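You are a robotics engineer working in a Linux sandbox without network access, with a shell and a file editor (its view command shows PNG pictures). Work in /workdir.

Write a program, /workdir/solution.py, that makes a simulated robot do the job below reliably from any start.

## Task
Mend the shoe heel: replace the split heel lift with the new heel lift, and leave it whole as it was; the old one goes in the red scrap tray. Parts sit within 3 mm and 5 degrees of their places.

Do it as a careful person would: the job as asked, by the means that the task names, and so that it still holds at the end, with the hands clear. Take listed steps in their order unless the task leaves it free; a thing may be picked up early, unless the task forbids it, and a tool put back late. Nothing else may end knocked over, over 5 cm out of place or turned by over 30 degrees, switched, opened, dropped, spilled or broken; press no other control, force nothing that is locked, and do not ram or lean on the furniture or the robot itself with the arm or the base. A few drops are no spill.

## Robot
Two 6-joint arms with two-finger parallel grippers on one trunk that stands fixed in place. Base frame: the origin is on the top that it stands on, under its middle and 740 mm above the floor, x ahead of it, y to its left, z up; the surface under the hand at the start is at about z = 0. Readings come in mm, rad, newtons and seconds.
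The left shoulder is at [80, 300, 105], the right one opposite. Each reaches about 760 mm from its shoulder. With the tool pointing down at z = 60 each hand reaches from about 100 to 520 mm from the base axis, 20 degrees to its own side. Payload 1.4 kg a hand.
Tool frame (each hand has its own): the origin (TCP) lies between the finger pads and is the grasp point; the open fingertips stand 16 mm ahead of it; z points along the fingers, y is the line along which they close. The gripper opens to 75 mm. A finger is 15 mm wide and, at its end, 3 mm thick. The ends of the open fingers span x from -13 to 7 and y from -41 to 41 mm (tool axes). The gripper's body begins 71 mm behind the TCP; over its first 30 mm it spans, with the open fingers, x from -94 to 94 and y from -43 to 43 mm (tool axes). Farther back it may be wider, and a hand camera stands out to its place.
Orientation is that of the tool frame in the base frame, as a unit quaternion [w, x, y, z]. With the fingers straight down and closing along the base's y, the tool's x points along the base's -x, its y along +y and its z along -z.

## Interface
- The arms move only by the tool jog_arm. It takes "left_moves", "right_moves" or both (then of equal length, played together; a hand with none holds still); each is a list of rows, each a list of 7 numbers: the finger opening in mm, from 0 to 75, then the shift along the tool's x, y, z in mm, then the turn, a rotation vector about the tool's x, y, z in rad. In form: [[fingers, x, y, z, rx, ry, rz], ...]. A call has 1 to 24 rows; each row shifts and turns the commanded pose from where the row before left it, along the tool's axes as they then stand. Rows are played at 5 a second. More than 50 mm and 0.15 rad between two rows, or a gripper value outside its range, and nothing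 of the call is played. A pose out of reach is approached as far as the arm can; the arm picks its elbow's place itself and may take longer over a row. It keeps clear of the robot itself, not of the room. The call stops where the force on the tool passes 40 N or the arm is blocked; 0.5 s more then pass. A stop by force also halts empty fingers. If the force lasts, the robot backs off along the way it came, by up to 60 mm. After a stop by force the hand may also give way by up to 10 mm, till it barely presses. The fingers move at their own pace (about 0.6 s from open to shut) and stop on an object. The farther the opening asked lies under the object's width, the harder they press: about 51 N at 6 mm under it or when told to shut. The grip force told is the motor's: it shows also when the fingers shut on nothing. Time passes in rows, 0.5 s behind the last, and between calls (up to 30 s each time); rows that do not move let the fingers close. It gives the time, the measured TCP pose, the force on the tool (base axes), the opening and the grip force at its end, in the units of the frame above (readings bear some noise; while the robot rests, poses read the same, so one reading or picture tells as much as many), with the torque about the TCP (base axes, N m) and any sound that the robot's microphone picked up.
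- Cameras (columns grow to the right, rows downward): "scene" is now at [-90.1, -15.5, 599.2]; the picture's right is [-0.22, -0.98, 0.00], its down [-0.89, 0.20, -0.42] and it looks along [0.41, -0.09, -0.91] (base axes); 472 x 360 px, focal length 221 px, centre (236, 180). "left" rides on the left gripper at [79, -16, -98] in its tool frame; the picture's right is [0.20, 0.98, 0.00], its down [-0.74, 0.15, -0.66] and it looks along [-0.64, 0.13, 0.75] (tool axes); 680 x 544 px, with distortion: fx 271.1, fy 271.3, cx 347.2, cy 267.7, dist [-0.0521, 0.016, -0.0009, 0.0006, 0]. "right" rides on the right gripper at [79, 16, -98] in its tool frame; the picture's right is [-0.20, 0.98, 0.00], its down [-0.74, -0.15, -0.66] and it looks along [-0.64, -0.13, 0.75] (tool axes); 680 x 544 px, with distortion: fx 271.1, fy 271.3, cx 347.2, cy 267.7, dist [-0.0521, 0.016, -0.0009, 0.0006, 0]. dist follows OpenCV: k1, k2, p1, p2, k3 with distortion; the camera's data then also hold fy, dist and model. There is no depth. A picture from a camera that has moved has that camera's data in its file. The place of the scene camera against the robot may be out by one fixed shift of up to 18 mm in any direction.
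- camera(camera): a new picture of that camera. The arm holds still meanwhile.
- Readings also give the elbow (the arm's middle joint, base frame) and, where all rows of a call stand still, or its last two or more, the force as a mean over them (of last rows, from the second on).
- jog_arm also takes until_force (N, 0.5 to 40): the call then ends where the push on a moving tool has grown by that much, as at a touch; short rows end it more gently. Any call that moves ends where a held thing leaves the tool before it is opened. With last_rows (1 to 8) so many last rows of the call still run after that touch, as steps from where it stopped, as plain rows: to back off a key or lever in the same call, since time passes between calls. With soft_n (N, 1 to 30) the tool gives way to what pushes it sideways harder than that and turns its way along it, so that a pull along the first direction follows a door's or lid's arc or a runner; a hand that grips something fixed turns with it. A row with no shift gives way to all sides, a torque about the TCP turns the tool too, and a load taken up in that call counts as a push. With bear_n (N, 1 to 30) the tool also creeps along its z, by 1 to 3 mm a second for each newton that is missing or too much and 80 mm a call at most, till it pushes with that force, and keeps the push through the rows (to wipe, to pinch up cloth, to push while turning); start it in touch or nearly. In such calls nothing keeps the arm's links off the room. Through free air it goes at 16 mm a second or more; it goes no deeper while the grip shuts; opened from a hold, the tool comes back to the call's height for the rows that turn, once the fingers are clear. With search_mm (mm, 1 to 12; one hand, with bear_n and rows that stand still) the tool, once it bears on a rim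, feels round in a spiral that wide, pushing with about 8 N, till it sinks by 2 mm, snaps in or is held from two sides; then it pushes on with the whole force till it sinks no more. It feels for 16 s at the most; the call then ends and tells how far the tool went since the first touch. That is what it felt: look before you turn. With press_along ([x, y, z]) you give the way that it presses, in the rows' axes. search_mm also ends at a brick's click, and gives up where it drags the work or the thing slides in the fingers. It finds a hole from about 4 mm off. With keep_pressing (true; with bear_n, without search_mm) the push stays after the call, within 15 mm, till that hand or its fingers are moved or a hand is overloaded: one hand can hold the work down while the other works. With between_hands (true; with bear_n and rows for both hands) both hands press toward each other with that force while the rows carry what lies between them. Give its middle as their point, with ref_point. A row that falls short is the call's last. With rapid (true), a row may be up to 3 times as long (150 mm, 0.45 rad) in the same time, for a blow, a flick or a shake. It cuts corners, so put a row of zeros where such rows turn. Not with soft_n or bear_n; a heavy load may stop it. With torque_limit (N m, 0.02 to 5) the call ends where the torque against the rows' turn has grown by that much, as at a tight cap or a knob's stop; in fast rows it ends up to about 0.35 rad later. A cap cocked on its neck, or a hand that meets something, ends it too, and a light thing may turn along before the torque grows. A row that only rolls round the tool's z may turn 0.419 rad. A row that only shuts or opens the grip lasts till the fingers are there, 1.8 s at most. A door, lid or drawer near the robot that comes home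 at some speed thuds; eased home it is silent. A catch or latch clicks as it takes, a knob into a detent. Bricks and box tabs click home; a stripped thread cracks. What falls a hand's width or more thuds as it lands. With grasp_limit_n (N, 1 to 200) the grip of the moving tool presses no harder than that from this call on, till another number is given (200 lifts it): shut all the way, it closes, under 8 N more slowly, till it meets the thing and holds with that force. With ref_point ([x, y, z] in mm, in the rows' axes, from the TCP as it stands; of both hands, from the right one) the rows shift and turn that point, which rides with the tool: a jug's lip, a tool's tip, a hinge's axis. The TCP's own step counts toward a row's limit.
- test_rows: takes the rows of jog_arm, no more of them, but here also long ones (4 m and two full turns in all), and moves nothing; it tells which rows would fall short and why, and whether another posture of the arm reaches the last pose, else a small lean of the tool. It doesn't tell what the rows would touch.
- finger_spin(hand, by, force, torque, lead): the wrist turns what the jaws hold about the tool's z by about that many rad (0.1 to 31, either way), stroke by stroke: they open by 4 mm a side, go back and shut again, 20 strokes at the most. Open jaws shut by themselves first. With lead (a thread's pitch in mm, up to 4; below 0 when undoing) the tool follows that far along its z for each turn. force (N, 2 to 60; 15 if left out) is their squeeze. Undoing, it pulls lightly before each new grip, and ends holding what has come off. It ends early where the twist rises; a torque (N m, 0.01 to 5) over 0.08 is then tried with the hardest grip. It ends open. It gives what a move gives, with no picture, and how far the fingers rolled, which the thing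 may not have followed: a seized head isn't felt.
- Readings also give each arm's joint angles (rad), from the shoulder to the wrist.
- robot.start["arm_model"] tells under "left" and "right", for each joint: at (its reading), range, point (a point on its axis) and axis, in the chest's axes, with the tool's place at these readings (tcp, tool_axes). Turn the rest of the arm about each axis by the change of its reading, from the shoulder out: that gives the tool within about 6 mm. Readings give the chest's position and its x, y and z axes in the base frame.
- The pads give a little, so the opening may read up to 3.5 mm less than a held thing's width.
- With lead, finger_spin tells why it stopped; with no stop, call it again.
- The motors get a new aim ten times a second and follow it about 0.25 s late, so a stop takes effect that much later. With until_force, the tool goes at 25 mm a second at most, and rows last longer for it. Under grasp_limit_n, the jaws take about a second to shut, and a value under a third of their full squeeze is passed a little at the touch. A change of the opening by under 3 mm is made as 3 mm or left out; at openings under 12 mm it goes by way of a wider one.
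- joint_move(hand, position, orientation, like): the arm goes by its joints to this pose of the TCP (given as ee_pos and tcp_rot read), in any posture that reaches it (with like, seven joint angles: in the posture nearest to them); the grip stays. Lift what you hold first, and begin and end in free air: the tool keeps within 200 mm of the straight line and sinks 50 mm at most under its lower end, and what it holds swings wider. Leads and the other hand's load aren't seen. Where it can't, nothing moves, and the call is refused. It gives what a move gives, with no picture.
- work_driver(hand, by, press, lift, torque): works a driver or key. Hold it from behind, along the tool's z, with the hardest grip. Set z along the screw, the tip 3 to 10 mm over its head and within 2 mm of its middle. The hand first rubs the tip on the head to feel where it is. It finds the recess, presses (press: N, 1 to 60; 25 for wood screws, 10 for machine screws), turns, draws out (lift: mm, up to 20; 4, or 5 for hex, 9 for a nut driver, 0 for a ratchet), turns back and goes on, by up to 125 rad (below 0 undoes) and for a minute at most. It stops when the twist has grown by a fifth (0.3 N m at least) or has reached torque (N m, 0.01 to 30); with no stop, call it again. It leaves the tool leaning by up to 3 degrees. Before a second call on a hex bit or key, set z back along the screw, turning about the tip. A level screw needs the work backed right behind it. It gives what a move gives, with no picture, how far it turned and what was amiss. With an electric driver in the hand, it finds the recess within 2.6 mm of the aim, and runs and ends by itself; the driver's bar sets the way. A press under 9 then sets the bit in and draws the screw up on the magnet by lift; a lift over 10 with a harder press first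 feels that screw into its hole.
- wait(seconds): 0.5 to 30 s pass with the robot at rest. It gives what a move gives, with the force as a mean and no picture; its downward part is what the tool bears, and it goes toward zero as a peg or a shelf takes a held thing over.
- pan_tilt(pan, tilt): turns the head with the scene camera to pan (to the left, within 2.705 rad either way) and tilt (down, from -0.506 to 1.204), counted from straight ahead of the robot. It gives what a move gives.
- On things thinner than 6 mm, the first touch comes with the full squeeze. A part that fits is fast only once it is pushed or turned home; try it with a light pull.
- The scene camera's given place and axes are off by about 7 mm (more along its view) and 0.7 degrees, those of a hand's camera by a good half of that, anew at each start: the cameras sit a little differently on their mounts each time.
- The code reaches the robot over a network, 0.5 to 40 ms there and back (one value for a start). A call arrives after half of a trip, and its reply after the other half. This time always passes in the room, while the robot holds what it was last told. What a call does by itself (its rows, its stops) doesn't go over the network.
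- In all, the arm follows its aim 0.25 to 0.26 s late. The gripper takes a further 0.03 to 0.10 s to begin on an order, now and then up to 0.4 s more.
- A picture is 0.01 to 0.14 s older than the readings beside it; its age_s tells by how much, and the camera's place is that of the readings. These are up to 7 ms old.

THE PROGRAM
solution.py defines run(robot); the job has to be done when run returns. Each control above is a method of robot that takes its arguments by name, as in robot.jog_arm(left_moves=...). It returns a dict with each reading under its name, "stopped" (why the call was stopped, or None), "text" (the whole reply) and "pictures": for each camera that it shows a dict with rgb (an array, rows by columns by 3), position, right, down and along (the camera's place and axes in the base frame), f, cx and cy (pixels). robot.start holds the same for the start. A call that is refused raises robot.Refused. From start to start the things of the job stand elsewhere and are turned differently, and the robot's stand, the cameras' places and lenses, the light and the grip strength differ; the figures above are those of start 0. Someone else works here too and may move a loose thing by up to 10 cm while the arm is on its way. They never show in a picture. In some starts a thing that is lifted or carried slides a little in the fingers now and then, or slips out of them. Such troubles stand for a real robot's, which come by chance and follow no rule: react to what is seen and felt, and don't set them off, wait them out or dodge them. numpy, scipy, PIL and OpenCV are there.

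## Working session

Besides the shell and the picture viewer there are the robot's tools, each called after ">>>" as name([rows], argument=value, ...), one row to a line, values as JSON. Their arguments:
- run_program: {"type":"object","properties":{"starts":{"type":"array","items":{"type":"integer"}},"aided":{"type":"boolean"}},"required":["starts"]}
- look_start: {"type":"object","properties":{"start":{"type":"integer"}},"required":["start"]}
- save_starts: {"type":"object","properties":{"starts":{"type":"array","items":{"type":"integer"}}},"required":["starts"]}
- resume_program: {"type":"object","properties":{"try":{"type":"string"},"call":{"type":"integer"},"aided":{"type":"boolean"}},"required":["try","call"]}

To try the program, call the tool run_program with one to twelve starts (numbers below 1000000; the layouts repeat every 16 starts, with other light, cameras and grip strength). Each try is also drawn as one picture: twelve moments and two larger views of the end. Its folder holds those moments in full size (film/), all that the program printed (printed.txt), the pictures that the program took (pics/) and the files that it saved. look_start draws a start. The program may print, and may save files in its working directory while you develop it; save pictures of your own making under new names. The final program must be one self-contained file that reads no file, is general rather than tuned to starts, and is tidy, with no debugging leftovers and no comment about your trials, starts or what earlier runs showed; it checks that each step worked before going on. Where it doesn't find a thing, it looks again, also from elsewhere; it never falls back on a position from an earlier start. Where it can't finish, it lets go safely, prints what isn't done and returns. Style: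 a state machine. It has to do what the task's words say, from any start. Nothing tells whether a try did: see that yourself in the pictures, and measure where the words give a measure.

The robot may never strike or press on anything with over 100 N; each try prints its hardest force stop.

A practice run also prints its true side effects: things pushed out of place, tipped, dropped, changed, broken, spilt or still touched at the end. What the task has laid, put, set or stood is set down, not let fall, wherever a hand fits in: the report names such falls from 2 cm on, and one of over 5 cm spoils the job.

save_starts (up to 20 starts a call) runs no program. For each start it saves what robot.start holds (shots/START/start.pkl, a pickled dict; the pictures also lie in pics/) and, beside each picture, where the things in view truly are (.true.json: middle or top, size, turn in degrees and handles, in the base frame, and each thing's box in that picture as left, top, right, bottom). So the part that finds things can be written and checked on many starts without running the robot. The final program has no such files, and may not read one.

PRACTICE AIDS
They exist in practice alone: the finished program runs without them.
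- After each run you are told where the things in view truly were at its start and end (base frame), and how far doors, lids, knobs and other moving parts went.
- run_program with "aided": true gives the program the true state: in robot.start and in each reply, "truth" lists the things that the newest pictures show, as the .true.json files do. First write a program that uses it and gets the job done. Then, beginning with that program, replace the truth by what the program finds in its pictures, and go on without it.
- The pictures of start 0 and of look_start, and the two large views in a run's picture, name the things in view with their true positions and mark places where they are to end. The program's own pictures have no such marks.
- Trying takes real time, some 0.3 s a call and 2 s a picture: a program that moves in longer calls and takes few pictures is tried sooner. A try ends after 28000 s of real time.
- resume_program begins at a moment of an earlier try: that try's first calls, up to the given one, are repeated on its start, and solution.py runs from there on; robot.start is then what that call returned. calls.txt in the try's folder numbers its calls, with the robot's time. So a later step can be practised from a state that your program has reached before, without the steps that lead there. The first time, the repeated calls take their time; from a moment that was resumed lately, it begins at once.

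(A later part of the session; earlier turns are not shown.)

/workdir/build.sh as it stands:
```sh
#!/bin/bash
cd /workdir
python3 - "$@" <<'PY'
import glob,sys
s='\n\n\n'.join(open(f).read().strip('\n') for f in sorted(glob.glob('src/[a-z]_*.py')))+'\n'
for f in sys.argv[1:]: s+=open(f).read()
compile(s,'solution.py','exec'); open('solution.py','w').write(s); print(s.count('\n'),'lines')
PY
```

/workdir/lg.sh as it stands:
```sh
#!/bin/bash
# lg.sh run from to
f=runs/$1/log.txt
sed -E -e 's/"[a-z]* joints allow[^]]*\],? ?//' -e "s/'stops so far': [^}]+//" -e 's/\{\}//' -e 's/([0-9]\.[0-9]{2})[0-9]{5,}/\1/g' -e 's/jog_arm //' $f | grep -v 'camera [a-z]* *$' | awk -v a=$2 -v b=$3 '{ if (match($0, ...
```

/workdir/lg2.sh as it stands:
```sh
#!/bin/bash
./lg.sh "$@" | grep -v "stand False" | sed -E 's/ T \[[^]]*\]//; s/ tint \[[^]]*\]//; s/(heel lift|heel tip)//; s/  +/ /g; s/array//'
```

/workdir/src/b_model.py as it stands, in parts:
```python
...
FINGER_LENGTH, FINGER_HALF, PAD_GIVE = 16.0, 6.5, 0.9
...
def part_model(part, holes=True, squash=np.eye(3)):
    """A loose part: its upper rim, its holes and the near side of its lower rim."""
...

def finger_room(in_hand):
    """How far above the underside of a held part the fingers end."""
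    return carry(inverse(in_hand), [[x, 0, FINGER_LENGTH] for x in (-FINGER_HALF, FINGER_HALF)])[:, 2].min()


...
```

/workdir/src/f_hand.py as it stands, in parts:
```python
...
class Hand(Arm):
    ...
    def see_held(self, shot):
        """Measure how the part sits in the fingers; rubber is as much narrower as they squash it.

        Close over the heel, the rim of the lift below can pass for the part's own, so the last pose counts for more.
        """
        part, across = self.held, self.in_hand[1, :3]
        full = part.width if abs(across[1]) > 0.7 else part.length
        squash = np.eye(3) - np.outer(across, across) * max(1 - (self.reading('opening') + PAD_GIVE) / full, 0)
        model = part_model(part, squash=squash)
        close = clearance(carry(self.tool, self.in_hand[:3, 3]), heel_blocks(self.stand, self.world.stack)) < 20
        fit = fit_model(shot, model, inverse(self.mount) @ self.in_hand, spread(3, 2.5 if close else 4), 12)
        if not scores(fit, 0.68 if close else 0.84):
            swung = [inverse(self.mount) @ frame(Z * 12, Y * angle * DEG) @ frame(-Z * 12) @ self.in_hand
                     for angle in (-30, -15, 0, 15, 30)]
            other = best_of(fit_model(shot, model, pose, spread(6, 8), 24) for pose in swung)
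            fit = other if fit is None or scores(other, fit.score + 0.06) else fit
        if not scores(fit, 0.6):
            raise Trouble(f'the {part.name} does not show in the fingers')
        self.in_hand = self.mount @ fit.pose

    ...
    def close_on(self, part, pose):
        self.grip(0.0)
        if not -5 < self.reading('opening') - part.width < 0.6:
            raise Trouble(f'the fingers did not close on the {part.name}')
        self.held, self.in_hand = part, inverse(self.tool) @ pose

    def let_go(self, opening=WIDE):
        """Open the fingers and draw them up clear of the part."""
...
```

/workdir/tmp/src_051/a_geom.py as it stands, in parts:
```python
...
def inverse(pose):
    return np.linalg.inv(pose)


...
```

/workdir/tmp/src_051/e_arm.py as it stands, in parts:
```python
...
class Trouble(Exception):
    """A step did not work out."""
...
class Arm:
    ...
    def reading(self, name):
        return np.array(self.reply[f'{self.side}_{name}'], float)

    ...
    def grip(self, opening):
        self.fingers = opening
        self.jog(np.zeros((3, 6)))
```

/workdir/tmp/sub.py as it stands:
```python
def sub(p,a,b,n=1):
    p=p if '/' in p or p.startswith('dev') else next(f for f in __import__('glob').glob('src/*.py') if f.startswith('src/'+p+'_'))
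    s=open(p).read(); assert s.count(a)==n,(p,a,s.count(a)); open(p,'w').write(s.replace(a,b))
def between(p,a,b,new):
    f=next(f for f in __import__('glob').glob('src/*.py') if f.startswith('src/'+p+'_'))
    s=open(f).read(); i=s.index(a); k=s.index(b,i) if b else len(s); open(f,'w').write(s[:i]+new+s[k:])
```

```bash
cd /workdir && cat > tmp/t.py <<'E'
exec(open('tmp/sub.py').read())
sub('b','''def finger_room(in_hand):''','''def span_of(part, in_hand):
    """How far a held part keeps the fingers apart: by its width, or by its length."""
    return part.width if abs(in_hand[1, 1]) > 0.7 else part.length


def finger_room(in_hand):''')
sub('f',"""        full = part.width if abs(across[1]) > 0.7 else part.length
        squash = np.eye(3) - np.outer(across, across) * max(1 - (self.reading('opening') + PAD_GIVE) / full, 0)
        model = part_model(part, squash=squash)
""","""        lacking = max(1 - (self.reading('opening') + PAD_GIVE) / span_of(part, self.in_hand), 0)
        model = part_model(part, squash=np.eye(3) - lacking * np.outer(across, across))
""")
sub('f',"""        self.grip(0.0)
        if not -5 < self.reading('opening') - part.width < 0.6:
            raise Trouble(f'the fingers did not close on the {part.name}')
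        self.held, self.in_hand = part, inverse(self.tool) @ pose
""","""        self.grip(0.0)
        in_hand = inverse(self.tool) @ pose
        if not -5 < self.reading('opening') - span_of(part, in_hand) < 0.6:
            raise Trouble(f'the fingers did not close on the {part.name}')
        self.held, self.in_hand = part, in_hand
""")
E
python3 - < tmp/t.py && cat resume.sh && grep -h "g [0-9.]* [3-9][0-9]\." runs/058_start*/log.txt | grep -oE "g [0-9.]+ " | sort | uniq -c | sort -k3 -n | awk '{printf "%s:%s ",$3,$1}'; ./lg2.sh 058_start184 226 246
```

```text
#!/bin/bash
# resume.sh run call [extra hook]
cd /workdir
python3 - "$1" "$2" <<'PY'
import pickle,sys
s=pickle.load(open(f'runs/{sys.argv[1]}/states.pkl','rb')); n=int(sys.argv[2])
open('tmp/resume_hook.py','w').write(f'\nRESUME = ({n}, {s[n]!r})\n')
PY
./build.sh dev_hook.py tmp/resume_hook.py $3
0.0:63 50.2:4 50.3:8 50.5:4 52.8:10 52.9:6 53.0:1 53.1:21 53.2:3 53.3:12 53.6:8 55.0:27 55.1:77 56.2:9 57.0:102 57.1:17  #226 380.3 left 3 [252.4, 156.8, 125.8] F [-0.24, 0.23, -0.34] g 75.1 0.2 
 #227 381.8 left 5 [252.0, 156.4, 159.2] F [-1.76, 0.89, -1.45] g 75.1 0.2 
 stand True 0.94/162 [245.1 167.8 102.1] -94.8 off [ 0. -0. -0.2 3. 0.6 0.1] 
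 part new 0.92/83 (([245.1, 167.6, 101.9]), -95, 0, [-0.31, -0.01, 0.0])
== pick_up sound t=381.8 #228
 #229 387.4 left 24 [305.8, 284.2, 80.8] F [0.2, -0.5, 1.8] g 75.1 0.2 
 #230 388.1 left 1 [306.5, 284.1, 80.8] F [-0.15, -0.3, 1.12] g 75.1 0.1 
 inspect sound [293.3 274.1 -1.7] left
 sighted 0.93/88 0.69/78 0.93/89 0.47/82 0.37/82 0.45/70 [(0.93, [294.0, 274.0, -2.0], 1)]
 tracked sound 1 [294.5 273.6 -1.9]
 grips left [(13.5, 30, 90, -20), (11.9, 7, 0, 10), (11.9, 8, 0, 25), (11.6, 7, 0, 15)]
 grips right []
 #232 392.8 left 13 [306.7, 279.5, 58.3] F [-0.01, -0.03, 1.15] g 75.1 0.0 
 part sound 0.89/71 (([291.2, 268.9, 1.4]), -48, 0, [-0.20, 0.14, -0.03])
 #234 394.4 left 5 [305.0, 272.5, 33.2] F [0.1, 0.35, 1.39] g 75.1 0.1 
 part sound 0.89/77 (([291.4, 267.9, 3.4]), -49, 3, [-0.31, 0.15, -0.03])
 #236 395.9 left 4 [304.4, 274.6, 23.9] F [0.92, 0.41, 6.21] g 75.1 0.0 
 approach err [-0.5 0.4 7.1]
 part sound 0.88/74 (([292.8, 268.6, 3.4]), -49, 3, [-0.33, 0.14, -0.05])
 #238 396.7 joint_move left 0 [303.4, 274.2, 25.1] F [1.3, -0.3, 4.0] g 75.1 0.0 
 #239 398.3 left 5 [303.4, 275.2, 24.7] F [3.35, 1.12, 9.22] g 74.7 0.0 
 approach err [-2. 0.8 7.3]
 part sound 0.89/76 (([293.3, 268.9, 2.4]), -49, 3, [-0.31, 0.14, -0.05])
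 #241 399.1 joint_move left 0 [301.9, 274.2, 25.7] F [0.5, -0.6, 4.8] g 74.7 0.1 
 #242 400.7 left 5 [302.9, 273.7, 23.4] F [4.15, 1.87, 11.92] g 74.7 0.0 
 !! Trouble('the left hand met something') 
== recover sound t=400.7 #242
 #243 401.4 joint_move left 0 [301.5, 272.9, 24.9] F [0.2, 0.6, 5.5] g 74.7 0.0 
 #244 402.6 left 3 [301.5, 272.9, 25.1] F [0.01, -0.02, 4.58] g 75.1 0.0 
 #245 404.3 left 6 [302.3, 272.2, 71.6] F [0.03, 0.48, -1.55] g 75.1 0.0 
== pick_up sound t=404.3 #245
 #246 406.9 left 10 [310.3, 279.4, 87.3] F [2.37, 0.07, 1.04] g 75.1 0.1 
 inspect sound [293.3 268.9 2.4] left
 sighted 0.93/88 0.52/70 0.93/88 0.50/79 0.31/82 0.44/68 [(0.93, [295.0, 273.0, -1.0], 1)]
 tracked sound 1 [294.5 272.8 -1.3]
 grips left [(11.3, 7, 0, 10), (11.3, 7, 0, 25), (10.8, 6, 0, 15), (10.5, 6, 0, 20)]
 grips right []
```

```bash
cd /workdir && sed -n 1,400p runs/058_start209/calls.txt | sed -n '350,362p' | cut -c1-150; tail -3 runs/058_start209/calls.txt | cut -c1-150; ./resume.sh 058_start209 357
```

```text
350 556.5 s jog_arm
351 556.5 s camera
352 558.9 s jog_arm
353 560.0 s jog_arm
354 561.4 s jog_arm
355 563.1 s jog_arm
356 563.1 s camera
357 563.2 s camera
358 566.1 s jog_arm
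359 566.1 s camera
360 569.6 s jog_arm
361 569.6 s camera
362 571.3 s jog_arm
421 639.4 s jog_arm
422 640.5 s jog_arm
423 645.1 s jog_arm
1891 lines
```

>>> resume_program(try="058_start209", call=357, aided=true)

```text
start 209: the program ran to its end; ended at 660 s after 64 calls; force stops 0; side effects: none; picture: runs/059_start209/film.png
truly, at the start (base frame, mm): new heel lift middle [216.0, 308.0, 6.0], turned 168.0 degrees; sound heel lift middle [250.0, 171.0, 120.0], turned -90.0 degrees; rubber heel tip middle [250.0, 170.0, 132.0], turned -90.0 degrees; split heel lift middle [250.0, 171.0, 108.0], turned -90.0 degrees; red scrap tray top [320.0, -200.0, 4.0], turned -90.0 degrees; red scrap tray middle [320.0, -200.0, 15.0], turned -90.0 degrees; mended loafer middle [578.0, -287.0, 44.0], turned -82.0 degrees; lift board middle [310.0, 400.0, 8.0], turned -90.0 degrees; narrow heel lift middle [312.0, 450.0, 22.0], turned 0.0 degrees; leaflet middle [520.0, 474.0, 133.0], turned -100.0 degrees; mended loafer middle [682.0, -273.0, 44.0], turned -82.0 degrees
truly, at the end (base frame, mm): new heel lift middle [249.0, 171.0, 108.0], turned -90.0 degrees; sound heel lift middle [250.0, 171.0, 120.0], turned -89.0 degrees; rubber heel tip middle [250.0, 170.0, 132.0], turned -91.0 degrees; split heel lift middle [333.0, -203.0, 10.0], turned -160.0 degrees; red scrap tray top [320.0, -200.0, 4.0], turned -90.0 degrees; narrow heel lift middle [312.0, 450.0, 22.0], turned 0.0 degrees; lift board middle [310.0, 400.0, 8.0], turned -90.0 degrees
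The heel is mended and the split lift lies in the tray.
pick_up:rubber#357 park:rubber#368 pick_up:rubber#379 put_on:rubber#390 press_home:#404 finish:#417
```

```bash
cd /workdir && cat tmp/drop_hook.py; ./build.sh dev_hook.py tmp/drop_hook.py
```

```text
_send0 = Arm.send; _drop = {'rng': None, 'left': 4, 'rate': 0.012}
def _send(self, steps, **options):
    if _drop['rng'] is None: _drop['rng'] = np.random.default_rng(int(np.asarray(self.robot.start['pictures']['scene']['rgb'], np.int64).sum()) + self.robot.n)
    rng = _drop['rng']; moving = [k for k, s in enumerate(steps) if np.abs(s[:3]).sum() > 3]
    if self.held and not options and _drop['left'] and moving and self.held not in self.world.stack and self.tool[2, 3] > 45 and rng.random() < _drop['rate'] * len(moving):
        k = int(rng.choice(moving)); _drop['left'] -= 1
        rows = [[0.0 if i < k else 66.0, *map(float, s)] for i, s in enumerate(list(steps[:k + 2]))] + [[66.0] + [0.0] * 6] * 2
        self.reply = self.robot.jog_arm(**{f'{self.side}_moves': rows[:24]})
        self.reply = self.robot.jog_arm(**{f'{self.side}_moves': [[0.0] * 7] * 5})
        self.aim = None
        t = self.robot.r.camera(camera='scene').get('truth', []) + self.robot.r.camera(camera=self.side).get('truth', []); self.robot.n += 2
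        t = [(np.round(x['centre']).tolist(), round(x['yaw']), x.get('tilt')) for x in t if x['name'] == self.held.name and 'centre' in x][:1]
        _p('   DROP', self.held.name, self.tool[:3, 3], t); _seq.append(f'[DROP {self.tool[:3, 3].round()} -> {t}]')
        if self.reading('opening') > 20: raise Trouble('caught again')
        return
    _send0(self, steps, **options)
Arm.send = _send
1907 lines
```

>>> run_program(starts=[186,187,188,189,190,191], aided=true)

```text
start 186: the program ran to its end; ended at 553 s after 328 calls; force stops 0; side effects: none; picture: runs/060_start186/film.png
truly, at the start (base frame, mm): new heel lift middle [403.0, 280.0, 6.0], turned -179.0 degrees; sound heel lift middle [250.0, 71.0, 120.0], turned -90.0 degrees; rubber heel tip middle [250.0, 70.0, 132.0], turned -90.0 degrees; split heel lift middle [250.0, 71.0, 108.0], turned -90.0 degrees; red scrap tray top [320.0, -300.0, 4.0], turned -90.0 degrees; red scrap tray middle [320.0, -300.0, 15.0], turned -90.0 degrees; narrow heel lift middle [312.0, 350.0, 22.0], turned 0.0 degrees; lift board middle [310.0, 300.0, 8.0], turned -90.0 degrees; leaflet middle [568.0, 348.0, 133.0], turned -96.0 degrees; mended loafer middle [578.0, -387.0, 44.0], turned -82.0 degrees; mended loafer middle [682.0, -373.0, 44.0], turned -82.0 degrees
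truly, at the end (base frame, mm): new heel lift middle [250.0, 71.0, 108.0], turned -90.0 degrees; sound heel lift middle [250.0, 71.0, 120.0], turned -90.0 degrees; rubber heel tip middle [250.0, 70.0, 132.0], turned -89.0 degrees; split heel lift middle [333.0, -266.0, 10.0], turned -176.0 degrees; red scrap tray top [320.0, -300.0, 4.0], turned -90.0 degrees; narrow heel lift middle [332.0, 356.0, 21.0], turned -1.0 degrees
park: the sound heel lift slipped out of the fingers
scrap: the split heel lift slipped out of the fingers
park: the new heel lift slipped out of the fingers
put_on: caught again
search: the sound heel lift is nowhere to be seen
The heel is mended and the split lift lies in the tray.
survey:rubber#0 take_off:rubber#10 park:rubber#24 take_off:sound#34 park:sound#46 [DROP [332. 368.  72.] -> [([386.0, 349.0, 6.0], -32, 0)]]! recover:sound#50 search:sound#53 take_off:split#62 scrap:split#79 [DROP [ 323. -299.  145.] -> [([333.0, -266.0, 10.0], -176, 0)]]! recover:split#83 search:split#86 pick_up:split#88 pick_up:new#90 park:new#104 [DROP [187. 546.  77.] -> [([193.0, 548.0, 17.0], -24, 0)]]! recover:new#111 search:new#114 pick_up:new#116 put_on:new#127 [DROP [247.  65. 123.] -> [([250.0, 71.0, 108.0], -90, 0)]]! recover:new#143 put_on:new#145 pick_up:sound#160 search:sound#163! recover:sound#245 search:sound#248 pick_up:sound#251 put_on:sound#264 pick_up:rubber#280 put_on:rubber#294 press_home:#310 finish:#324

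start 187: the program ran to its end; ended at 425 s after 307 calls; force stops 0; side effects: heel split was dropped, not set down; picture: runs/060_start187/film.png
truly, at the start (base frame, mm): new heel lift middle [343.0, 168.0, 11.0], turned -6.0 degrees; sound heel lift middle [250.0, 71.0, 120.0], turned -90.0 degrees; rubber heel tip middle [250.0, 70.0, 132.0], turned -90.0 degrees; split heel lift middle [250.0, 71.0, 108.0], turned -90.0 degrees; red scrap tray top [320.0, -300.0, 4.0], turned -90.0 degrees; red scrap tray middle [320.0, -300.0, 15.0], turned -90.0 degrees; narrow heel lift middle [307.0, 344.0, 22.0], turned -6.0 degrees; lift board middle [300.0, 294.0, 8.0], turned -96.0 degrees; leaflet middle [550.0, 328.0, 133.0], turned -86.0 degrees; mended loafer middle [578.0, -387.0, 44.0], turned -82.0 degrees; mended loafer middle [682.0, -373.0, 44.0], turned -82.0 degrees
truly, at the end (base frame, mm): new heel lift middle [250.0, 71.0, 108.0], turned -90.0 degrees; sound heel lift middle [250.0, 71.0, 120.0], turned -90.0 degrees; rubber heel tip middle [250.0, 70.0, 132.0], turned -90.0 degrees; split heel lift middle [321.0, -301.0, 10.0], turned 178.0 degrees; red scrap tray top [320.0, -300.0, 4.0], turned -90.0 degrees; narrow heel lift middle [307.0, 344.0, 22.0], turned -6.0 degrees; lift board middle [300.0, 294.0, 8.0], turned -96.0 degrees
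scrap: the split heel lift slipped out of the fingers
put_on: caught again
recover: the new heel lift slipped out of the fingers
put_on: the sound heel lift slipped out of the fingers
put_on: the sound heel lift slipped out of the fingers
The heel is mended and the split lift lies in the tray.
survey:rubber#0 take_off:rubber#10 park:rubber#26 take_off:sound#36 park:sound#52 take_off:split#63 scrap:split#83 [DROP [ 312. -306.  128.] -> [([323.0, -301.0, 10.0], 178, 0)]]! recover:split#91 search:split#94 pick_up:split#96 scrap:split#107 pick_up:new#120 put_on:new#132 [DROP [248.  70. 132.] -> [([250.0, 71.0, 108.0], -90, 0)]]! recover:new#148! recover:new#150 search:new#153 pick_up:sound#157 put_on:sound#170 [DROP [345. 175.  77.] -> [([377.0, 199.0, 6.0], -45, 0)]]! recover:sound#175 search:sound#178 pick_up:sound#180 put_on:sound#191 [DROP [261.  78. 187.] -> [([279.0, 167.0, 13.0], 38, 165)]]! recover:sound#195 search:sound#198 pick_up:sound#206 park:sound#217 pick_up:sound#227 put_on:sound#240 pick_up:rubber#259 put_on:rubber#273 press_home:#289 finish:#303

start 188: the program ran to its end; ended at 1217 s after 530 calls; force stops 0; side effects: none; picture: runs/060_start188/film.png
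truly, at the start (base frame, mm): new heel lift middle [248.0, 52.0, 6.0], turned 112.0 degrees; sound heel lift middle [200.0, -29.0, 120.0], turned -90.0 degrees; rubber heel tip middle [200.0, -30.0, 132.0], turned -90.0 degrees; split heel lift middle [200.0, -29.0, 108.0], turned -90.0 degrees; red scrap tray top [270.0, -400.0, 4.0], turned -90.0 degrees; leaflet middle [526.0, 205.0, 133.0], turned -95.0 degrees; narrow heel lift middle [262.0, 250.0, 22.0], turned 0.0 degrees; lift board middle [260.0, 200.0, 8.0], turned -90.0 degrees; red scrap tray middle [270.0, -400.0, 15.0], turned -90.0 degrees; mended loafer middle [528.0, -487.0, 44.0], turned -82.0 degrees; mended loafer middle [632.0, -473.0, 44.0], turned -82.0 degrees
truly, at the end (base frame, mm): new heel lift middle [248.0, 52.0, 6.0], turned 112.0 degrees; sound heel lift middle [373.0, 256.0, 6.0], turned -23.0 degrees; rubber heel tip middle [201.0, -58.0, 126.0], turned -90.0 degrees; split heel lift middle [200.0, -29.0, 108.0], turned -90.0 degrees; red scrap tray top [270.0, -400.0, 4.0], turned -90.0 degrees; red scrap tray middle [270.0, -400.0, 15.0], turned -90.0 degrees
take_off: the rubber heel tip slipped out of the fingers
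take_off: the sound heel lift slipped out of the fingers
pick_up: the left hand met something
search: the sound heel lift is nowhere to be seen
pick_up: the sound heel lift is not where it was
search: the sound heel lift is nowhere to be seen
search: the sound heel lift is nowhere to be seen
search: the sound heel lift is nowhere to be seen
park: the sound heel lift slipped out of the fingers
take_off: the heel does not look as it should
take_off: the heel does not look as it should
take_off: the heel does not look as it should
take_off: the heel does not look as it should
take_off: the heel does not look as it should
Not done: take the split lift off the heel; lay the split lift in the tray; put the new heel lift on; put the sound heel lift on; put the rubber heel tip on; press the tip home; check the mended heel.
survey:rubber#0 take_off:rubber#10 [DROP [215. -33. 189.] -> [([205.0, -68.0, 127.0], -102, 24)]]! recover:rubber#26 search:rubber#29 take_off:sound#42! recover:sound#53 search:sound#56 pick_up:sound#58! recover:sound#77 pick_up:sound#80 search:sound#82! recover:sound#170 search:sound#173 pick_up:sound#180 search:sound#182 pick_up:sound#184! recover:sound#192 pick_up:sound#195 search:sound#197! recover:sound#282 search:sound#285! recover:sound#372 search:sound#375! recover:sound#459 search:sound#462 take_off:sound#469 park:sound#480 [DROP [384. 299.  74.] -> [([373.0, 256.0, 6.0], -23, 0)]]! recover:sound#485 search:sound#488 take_off:split#492! recover:split#498 take_off:split#501! recover:split#504 take_off:split#507! recover:split#510 take_off:split#513! recover:split#516 take_off:split#519! recover:split#522 recover:split#525

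start 189: the program ran to its end; ended at 363 s after 253 calls; force stops 0; side effects: none; picture: runs/060_start189/film.png
truly, at the start (base frame, mm): sound heel lift middle [250.0, 71.0, 120.0], turned -90.0 degrees; rubber heel tip middle [250.0, 70.0, 132.0], turned -90.0 degrees; split heel lift middle [250.0, 71.0, 108.0], turned -90.0 degrees; red scrap tray top [320.0, -300.0, 4.0], turned -90.0 degrees; narrow heel lift middle [312.0, 350.0, 22.0], turned 0.0 degrees; red scrap tray middle [320.0, -300.0, 15.0], turned -90.0 degrees; lift board middle [310.0, 300.0, 8.0], turned -90.0 degrees; leaflet middle [543.0, 341.0, 133.0], turned -88.0 degrees; mended loafer middle [578.0, -387.0, 44.0], turned -82.0 degrees; mended loafer middle [682.0, -373.0, 44.0], turned -82.0 degrees
truly, at the end (base frame, mm): new heel lift middle [249.0, 71.0, 108.0], turned -90.0 degrees; sound heel lift middle [250.0, 70.0, 120.0], turned -89.0 degrees; rubber heel tip middle [250.0, 70.0, 132.0], turned -90.0 degrees; split heel lift middle [322.0, -305.0, 10.0], turned -179.0 degrees; red scrap tray top [320.0, -300.0, 4.0], turned -90.0 degrees; narrow heel lift middle [311.0, 350.0, 22.0], turned 0.0 degrees; lift board middle [310.0, 300.0, 8.0], turned -90.0 degrees
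park: the rubber heel tip slipped out of the fingers
park: the sound heel lift slipped out of the fingers
put_on: the new heel lift slipped out of the fingers
put_on: the sound heel lift slipped out of the fingers
The heel is mended and the split lift lies in the tray.
survey:rubber#0 take_off:rubber#10 park:rubber#24 [DROP [346. 307.  73.] -> [([358.0, 272.0, 13.0], -28, 12)]]! recover:rubber#28 search:rubber#31 take_off:sound#33 park:sound#44 [DROP [181. 557. 140.] -> [([147.0, 574.0, 6.0], 67, 180)]]! recover:sound#51 search:sound#54 take_off:split#58 scrap:split#79 search:new#92 pick_up:new#100 draw_out:new#102 pick_up:new#114 put_on:new#125 [DROP [362.  46.  85.] -> [([375.0, 36.0, 6.0], 56, 0)]]! recover:new#129 search:new#132 pick_up:new#134 put_on:new#145 pick_up:sound#162 put_on:sound#174 [DROP [214. 548.  76.] -> []]! recover:sound#178 search:sound#181 pick_up:sound#185 put_on:sound#198 pick_up:rubber#212 put_on:rubber#223 press_home:#236 finish:#249

start 190: the program ran to its end; ended at 558 s after 373 calls; force stops 0; side effects: none; picture: runs/060_start190/film.png
truly, at the start (base frame, mm): new heel lift middle [339.0, 242.0, 6.0], turned 54.0 degrees; sound heel lift middle [250.0, 171.0, 120.0], turned -90.0 degrees; rubber heel tip middle [250.0, 170.0, 132.0], turned -90.0 degrees; split heel lift middle [250.0, 171.0, 108.0], turned -90.0 degrees; red scrap tray top [320.0, -200.0, 4.0], turned -90.0 degrees; red scrap tray middle [320.0, -200.0, 15.0], turned -90.0 degrees; lift board middle [310.0, 400.0, 8.0], turned -90.0 degrees; mended loafer middle [578.0, -287.0, 44.0], turned -82.0 degrees; narrow heel lift middle [312.0, 450.0, 22.0], turned 0.0 degrees; leaflet middle [622.0, 354.0, 133.0], turned -100.0 degrees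; mended loafer middle [682.0, -273.0, 44.0], turned -82.0 degrees
truly, at the end (base frame, mm): new heel lift middle [250.0, 171.0, 108.0], turned -90.0 degrees; sound heel lift middle [251.0, 170.0, 120.0], turned -90.0 degrees; rubber heel tip middle [250.0, 170.0, 132.0], turned -90.0 degrees; split heel lift middle [340.0, -198.0, 10.0], turned -159.0 degrees; red scrap tray top [320.0, -200.0, 4.0], turned -90.0 degrees; narrow heel lift middle [317.0, 449.0, 22.0], turned 0.0 degrees; lift board middle [310.0, 400.0, 8.0], turned -90.0 degrees
put_on: the new heel lift slipped out of the fingers
put_on: the new heel lift slipped out of the fingers
put_on: the new heel lift slipped out of the fingers
put_on: the rubber heel tip slipped out of the fingers
The heel is mended and the split lift lies in the tray.
survey:rubber#0 take_off:rubber#10 park:rubber#24 take_off:sound#34 park:sound#48 take_off:split#58 scrap:split#79 search:new#96 pick_up:new#103 park:new#115 pick_up:new#125 put_on:new#137 [DROP [245. 509.  75.] -> [([211.0, 516.0, 12.0], 36, 13)]]! recover:new#141 search:new#144 pick_up:new#146 put_on:new#163 [DROP [287. 439.  80.] -> [([259.0, 458.0, 19.0], 22, 27)]]! recover:new#167 search:new#170 pick_up:new#172 put_on:new#183 [DROP [316. 352.  82.] -> [([322.0, 369.0, 22.0], -4, 0)]]! recover:new#187 search:new#190 pick_up:new#192 put_on:new#205 pick_up:sound#218 put_on:sound#230 pick_up:rubber#244 put_on:rubber#256 [DROP [292. 217. 173.] -> [([241.0, 252.0, 6.0], -123, 0)]]! recover:rubber#261 search:rubber#264 pick_up:rubber#270 draw_out:rubber#272 pick_up:rubber#283 draw_out:rubber#287 pick_up:rubber#298 park:rubber#316 pick_up:rubber#327 put_on:rubber#338 press_home:#356 finish:#369

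start 191: the program ran to its end; ended at 462 s after 329 calls; force stops 0; side effects: none; picture: runs/060_start191/film.png
truly, at the start (base frame, mm): new heel lift middle [286.0, 200.0, 6.0], turned -168.0 degrees; sound heel lift middle [250.0, 71.0, 120.0], turned -90.0 degrees; rubber heel tip middle [250.0, 70.0, 132.0], turned -90.0 degrees; split heel lift middle [250.0, 71.0, 108.0], turned -90.0 degrees; red scrap tray top [320.0, -300.0, 4.0], turned -90.0 degrees; red scrap tray middle [320.0, -300.0, 15.0], turned -90.0 degrees; leaflet middle [554.0, 362.0, 133.0], turned -73.0 degrees; lift board middle [289.0, 351.0, 8.0], turned -58.0 degrees; narrow heel lift middle [264.0, 394.0, 22.0], turned 32.0 degrees; mended loafer middle [578.0, -387.0, 44.0], turned -82.0 degrees; mended loafer middle [682.0, -373.0, 44.0], turned -82.0 degrees
truly, at the end (base frame, mm): new heel lift middle [249.0, 71.0, 108.0], turned -90.0 degrees; sound heel lift middle [250.0, 71.0, 120.0], turned -90.0 degrees; rubber heel tip middle [250.0, 70.0, 132.0], turned -90.0 degrees; split heel lift middle [317.0, -304.0, 10.0], turned 177.0 degrees; red scrap tray top [320.0, -300.0, 4.0], turned -90.0 degrees; narrow heel lift middle [263.0, 395.0, 22.0], turned 31.0 degrees; lift board middle [289.0, 352.0, 8.0], turned -58.0 degrees
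take_off: the rubber heel tip slipped out of the fingers
park: the sound heel lift slipped out of the fingers
put_on: the new heel lift slipped out of the fingers
pick_up: the left hand met something
pick_up: the left hand met something
pick_up: the left hand met something
put_on: the sound heel lift slipped out of the fingers
The heel is mended and the split lift lies in the tray.
survey:rubber#0 take_off:rubber#10 [DROP [245.  65. 177.] -> [([250.0, 70.0, 133.0], -90, 0)]]! recover:rubber#27 search:rubber#30 take_off:rubber#32 park:rubber#45 take_off:sound#55 park:sound#67 [DROP [327. 383.  74.] -> [([340.0, 358.0, 15.0], 1, 14)]]! recover:sound#71 search:sound#74 take_off:split#76 scrap:split#94 pick_up:new#107 park:new#119 pick_up:new#130 put_on:new#141 [DROP [313. 393.  78.] -> [([336.0, 419.0, 6.0], 79, 0)]]! recover:new#145 search:new#148 pick_up:new#150! recover:new#160 pick_up:new#163! recover:new#170 pick_up:new#173! recover:new#186 pick_up:new#189 draw_out:new#191 pick_up:new#203 put_on:new#216 pick_up:sound#232 put_on:sound#244 [DROP [344. 216.  81.] -> [([357.0, 245.0, 11.0], -33, 10)]]! recover:sound#248 search:sound#251 pick_up:sound#253 put_on:sound#266 pick_up:rubber#283 put_on:rubber#295 press_home:#311 finish:#325
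```

```bash
cd /workdir && ./lg2.sh 060_start188 20 84 | cut -c1-220
```

```text
 #21 33.3 left 3 [209.7, -20.9, 145.2] F [0.82, -3.27, 1.29] g 53.0 56.2 
 #22 35.0 left 6 [211.0, -22.4, 161.4] F [-1.25, 1.54, -1.68] g 53.0 56.0 {'heard': 'pop'}
 #23 37.0 left 7 [210.1, -22.1, 188.0] F [-1.77, 2.38, -1.9] g 66.0 0.1 
 #24 38.9 left 5 [210.1, -22.1, 188.1] F [-1.44, 1.91, -1.75] g 0.0 41.0 
 DROP rubber [215.3 -33.2 189.5] [([205.0, -68.0, 127.0], -102, 24)]
 !! Trouble('the rubber slipped out of the fingers') 
== recover rubber t=38.9 #26
 #27 39.7 joint_move left 0 [210.3, -22.2, 188.2] F [-0.6, -0.8, -0.8] g 0.0 40.8 
 #28 41.4 left 3 [210.3, -22.1, 188.2] F [-0.01, -0.28, 0.19] g 74.8 0.1 
 #29 42.6 left 3 [210.6, -22.7, 193.8] F [-1.62, 3.11, -2.25] g 74.8 0.0 
== search rubber t=42.6 #29
 #30 44.5 left 7 [204.5, 11.9, 211.4] F [0.86, -2.23, 1.8] g 74.8 0.1 
 stand True 0.90/177 [217.2 -28.4 101.9] -89.7 off [ 0. -0. -0.3 -2.6 0.1 -0.1] 
 inspect rubber [214.9 -29.8 127.7] left
 sighted 0.77/67 0.57/50 0.79/69 0.77/69 0.62/69 0.64/69 [(0.79, [107.0, -162.0, 141.0], 7), (0.77, [217.0, -54.0, 126.0], 15), (0.62, [115.0, -123.0, 134.0], 13)]
 #32 47.6 left 8 [174.6, 74.2, 104.0] F [0.05, -1.55, 0.71] g 74.8 0.0 
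 stand True 0.95/191 [215.4 -30.6 102. ] -89.8 off [ 0. -0. -0.2 -2.5 0.2 -0.1] 
 inspect rubber [215.2 -30.2 0. ] left
 sighted 0.80/69 0.79/69 0.74/75 0.77/73 0.66/70 0.71/73 [(0.77, [240.0, -10.0, 0.0], 7), (0.74, [231.0, -15.0, -2.0], 7), (0.71, [178.0, -14.0, 6.0], 12), (0.66, [181.0, -106.0, -2.0], 8)]
 #34 53.7 left 24 [-14.1, 559.1, 182.4] F [0.5, -3.4, -1.9] g 74.8 0.1 
 #35 54.4 left 1 [-13.8, 558.7, 182.4] F [0.58, -1.89, -1.99] g 74.8 0.1 
 sighted 0.84/69 0.77/69 0.81/71 0.78/70 [(0.84, [280.0, -100.0, 1.0], 1), (0.81, [534.0, 371.0, -0.0], 2), (0.78, [72.0, 294.0, 0.0], 0), (0.77, [64.0, -292.0, -0.0], 3)]
 sighted 0.79/67 0.78/71 0.76/69 0.81/70 [(0.81, [63.0, -294.0, -0.0], 2), (0.79, [286.0, -78.0, 2.0], 2), (0.78, [540.0, 377.0, 1.0], 3), (0.76, [72.0, 297.0, 0.0], 0)]
 #40 63.7 left 24 [414.1, 264.7, 186.8] F [-3.4, -0.1, -2.7] g 74.8 0.1 
 #41 67.5 left 16 [332.2, 14.8, 71.8] F [-0.02, -0.48, 0.96] g 74.8 0.2 
 stand True 0.86/72 [215. -32.5 102. ] -91.1 off [ 0. -0.1 -0.4 -2.6 -0.1 -0.1] 
 inspect rubber [305.2 -30.2 0. ] left
 sighted 0.97/71 0.82/77 0.82/68 0.72/69 0.70/76 0.77/65 [(0.82, [230.0, -31.0, -1.0], 1), (0.77, [240.0, -94.0, 2.0], 12), (0.72, [222.0, -115.0, -6.0], 9), (0.7, [186.0, -10.0, 0.0], 3)]
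 tracked rubber 3 [271. -58.5 8.4]
== take_off sound t=67.5 #42
 #43 69.4 left 3 [332.3, 14.8, 71.6] F [0.36, -0.24, 0.71] g 74.8 0.1 
 #44 72.8 left 14 [209.2, -25.1, 189.8] F [0.0, 0.0, -1.37] g 74.8 0.1 
 stand True 0.88/155 0.88/155 0.68/132 [214.6 -29. 102.2] -90.2 off [ 0. 0.1 -0.1 -2.8 -0.2 -0.1] 
 #46 75.0 left 6 [209.3, -20.0, 153.7] F [1.29, -2.68, 1.77] g 74.8 0.0 
 stand True 0.88/151 [215.3 -30.6 102.3] -90.0 off [ 0. 0.1 -0.1 -2.8 -0.2 -0.1] 
 #48 76.6 left 5 [210.0, -21.1, 132.1] F [0.98, -2.91, 1.38] g 74.8 0.0 
 approach err [-0.2 -0.1 -1.7]
 stand True 0.88/151 [214.4 -31.2 102.5] -90.2 off [ 0. 0.1 -0.1 -2.8 -0.2 -0.1] 
 #50 78.4 left 6 [211.2, -22.0, 134.0] F [1.1, -2.81, 1.18] g 74.8 0.0 
 approach err [ 1.6 0.3 -0.1]
 stand True 0.88/151 [214.3 -30.6 102.1] -90.3 off [ 0. 0.1 -0.1 -2.8 -0.2 -0.1] 
 #52 80.4 left 3 [209.8, -21.9, 134.0] F [1.11, -2.9, 1.58] g 55.1 56.0 
 #53 82.5 left 8 [207.1, -23.2, 168.6] F [0.5, 0.5, 0.5] g 0.0 41.7 {'stopped': 'stopped in row 6 (left hand): the held thing left the tool; the commanded pose is now the measur
 !! Trouble('the sound slipped out of the fingers') 
== recover sound t=82.5 #53
 #54 83.3 joint_move left 0 [206.8, -23.3, 168.7] F [0.4, -0.4, -1.0] g 0.0 42.1 
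 #55 84.8 left 3 [206.7, -23.4, 168.8] F [0.0, -0.01, 0.02] g 74.5 0.2 
 #56 86.3 left 5 [207.0, -23.8, 194.4] F [-1.42, 2.63, -2.44] g 74.5 0.0 
== search sound t=86.3 #56
 #57 88.3 left 7 [203.6, 11.1, 212.1] F [1.16, -1.91, 2.01] g 74.5 0.0 
 inspect sound [214.3 -30.6 127.1] left
 sighted 0.88/89 0.85/89 0.48/83 []
 tracked sound 1 [210.5 -26.3 125.2]
== pick_up sound t=88.3 #58
 #59 90.2 left 3 [201.4, 15.6, 207.7] F [1.14, -2.54, 2.05] g 74.5 0.0 
 inspect sound [210.5 -26.3 125.2] left
 sighted 0.86/89 0.84/89 0.53/82 0.45/85 []
 tracked sound 1 [208.9 -25.2 126.3]
 grips left [(17.0, 16, 90, 15), (16.5, 16, 90, 20), (16.5, 15, 90, 10), (16.0, 16, 90, 25)]
 grips right [(12.4, 13, 180, 25), (11.8, 13, 180, 30)]
 #61 93.9 left 11 [202.6, -9.6, 190.7] F [-1.87, 1.88, -2.08] g 74.5 0.0 
 part sound 0.81/82 (([208.1, -30.5, 121.9]), -95, 10, [-0.56, 0.18, 0.00])
 #63 95.5 left 5 [202.9, -14.1, 156.4] F [0.38, -0.01, 1.29] g 74.5 0.2 
 part sound 0.83/82 (([210.6, -31.9, 115.5]), -95, 4, [-0.68, 0.18, 0.03])
 #65 97.3 left 6 [203.2, -23.1, 141.9] F [0.58, -2.3, 4.3] g 74.5 0.3 
 approach err [ 0.5 -5.2 8.5]
 part sound 0.83/77 (([214.9, -30.3, 113.1]), -92, 2, [-0.91, 0.18, 0.03])
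 #67 98.2 joint_move left 0 [203.0, -23.3, 141.8] F [0.9, -0.6, 0.9] g 74.5 0.5 
 #68 99.9 left 6 [205.9, -24.0, 141.6] F [0.1, -2.44, 5.18] g 74.5 0.1 
 approach err [-0. -7.2 10.5]
 part sound 0.80/77 (([216.9, -29.4, 112. ]), -92, 1, [-0.87, 0.15, 0.01])
 #70 100.7 joint_move left 0 [205.4, -24.3, 141.8] F [-0.3, -0.7, 1.7] g 74.5 0.4 
 #71 102.4 left 6 [207.9, -24.3, 141.5] F [0.31, -1.88, 7.44] g 74.5 0.8 
 approach err [ 0.1 -8.6 12. ]
 part sound 0.83/76 (([218.3, -29.3, 111.7]), -91, 1, [-0.91, 0.17, 0.02])
 #73 103.3 joint_move left 0 [207.3, -24.9, 141.5] F [0.2, 1.1, 3.6] g 74.5 0.8 
 #74 105.0 left 6 [209.5, -24.4, 141.4] F [-0.81, -2.55, 9.29] g 74.5 1.2 
 approach err [ 0.4 -8.2 11.5]
 part sound 0.76/75 (([218. , -29. , 111.4]), -92, 1, [-0.91, 0.15, 0.00])
 #76 105.8 joint_move left 0 [209.1, -24.8, 141.8] F [-0.8, 0.9, 4.1] g 74.8 1.2 
 #77 107.6 left 6 [210.3, -24.3, 140.4] F [-0.65, -2.27, 10.67] g 74.8 0.7 
 !! Trouble('the left hand met something') 
== recover sound t=107.6 #77
 #78 108.3 joint_move left 0 [209.9, -24.8, 140.9] F [-0.5, 0.1, 2.6] g 74.8 0.8 
 #79 109.4 left 3 [209.9, -24.8, 141.0] F [-1.19, 1.06, 3.08] g 74.8 1.4 
 #80 111.2 left 6 [210.3, -24.4, 185.7] F [-1.2, 2.89, -1.91] g 74.5 0.1 
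== pick_up sound t=111.2 #80
 #81 114.1 left 12 [208.9, 21.9, 178.5] F [0.58, -2.84, 1.37] g 74.5 0.1 
 inspect sound [218. -29. 111.4] left
 sighted 0.75/76 0.57/88 0.87/76 0.56/82 0.49/86 []
 tracked sound 1 
== search sound t=114.1 #82
 #83 115.8 joint_move left 0 [209.2, 22.5, 177.9] F [0.6, -1.0, -1.0] g 74.5 0.0 
 #84 117.1 left 4 [209.2, 11.0, 207.4] F [0.32, 0.7, -1.26] g 74.5 0.1 
 inspect sound [214.3 -30.6 127.1] left
 sighted 0.87/89 0.84/89 0.44/83 []
```

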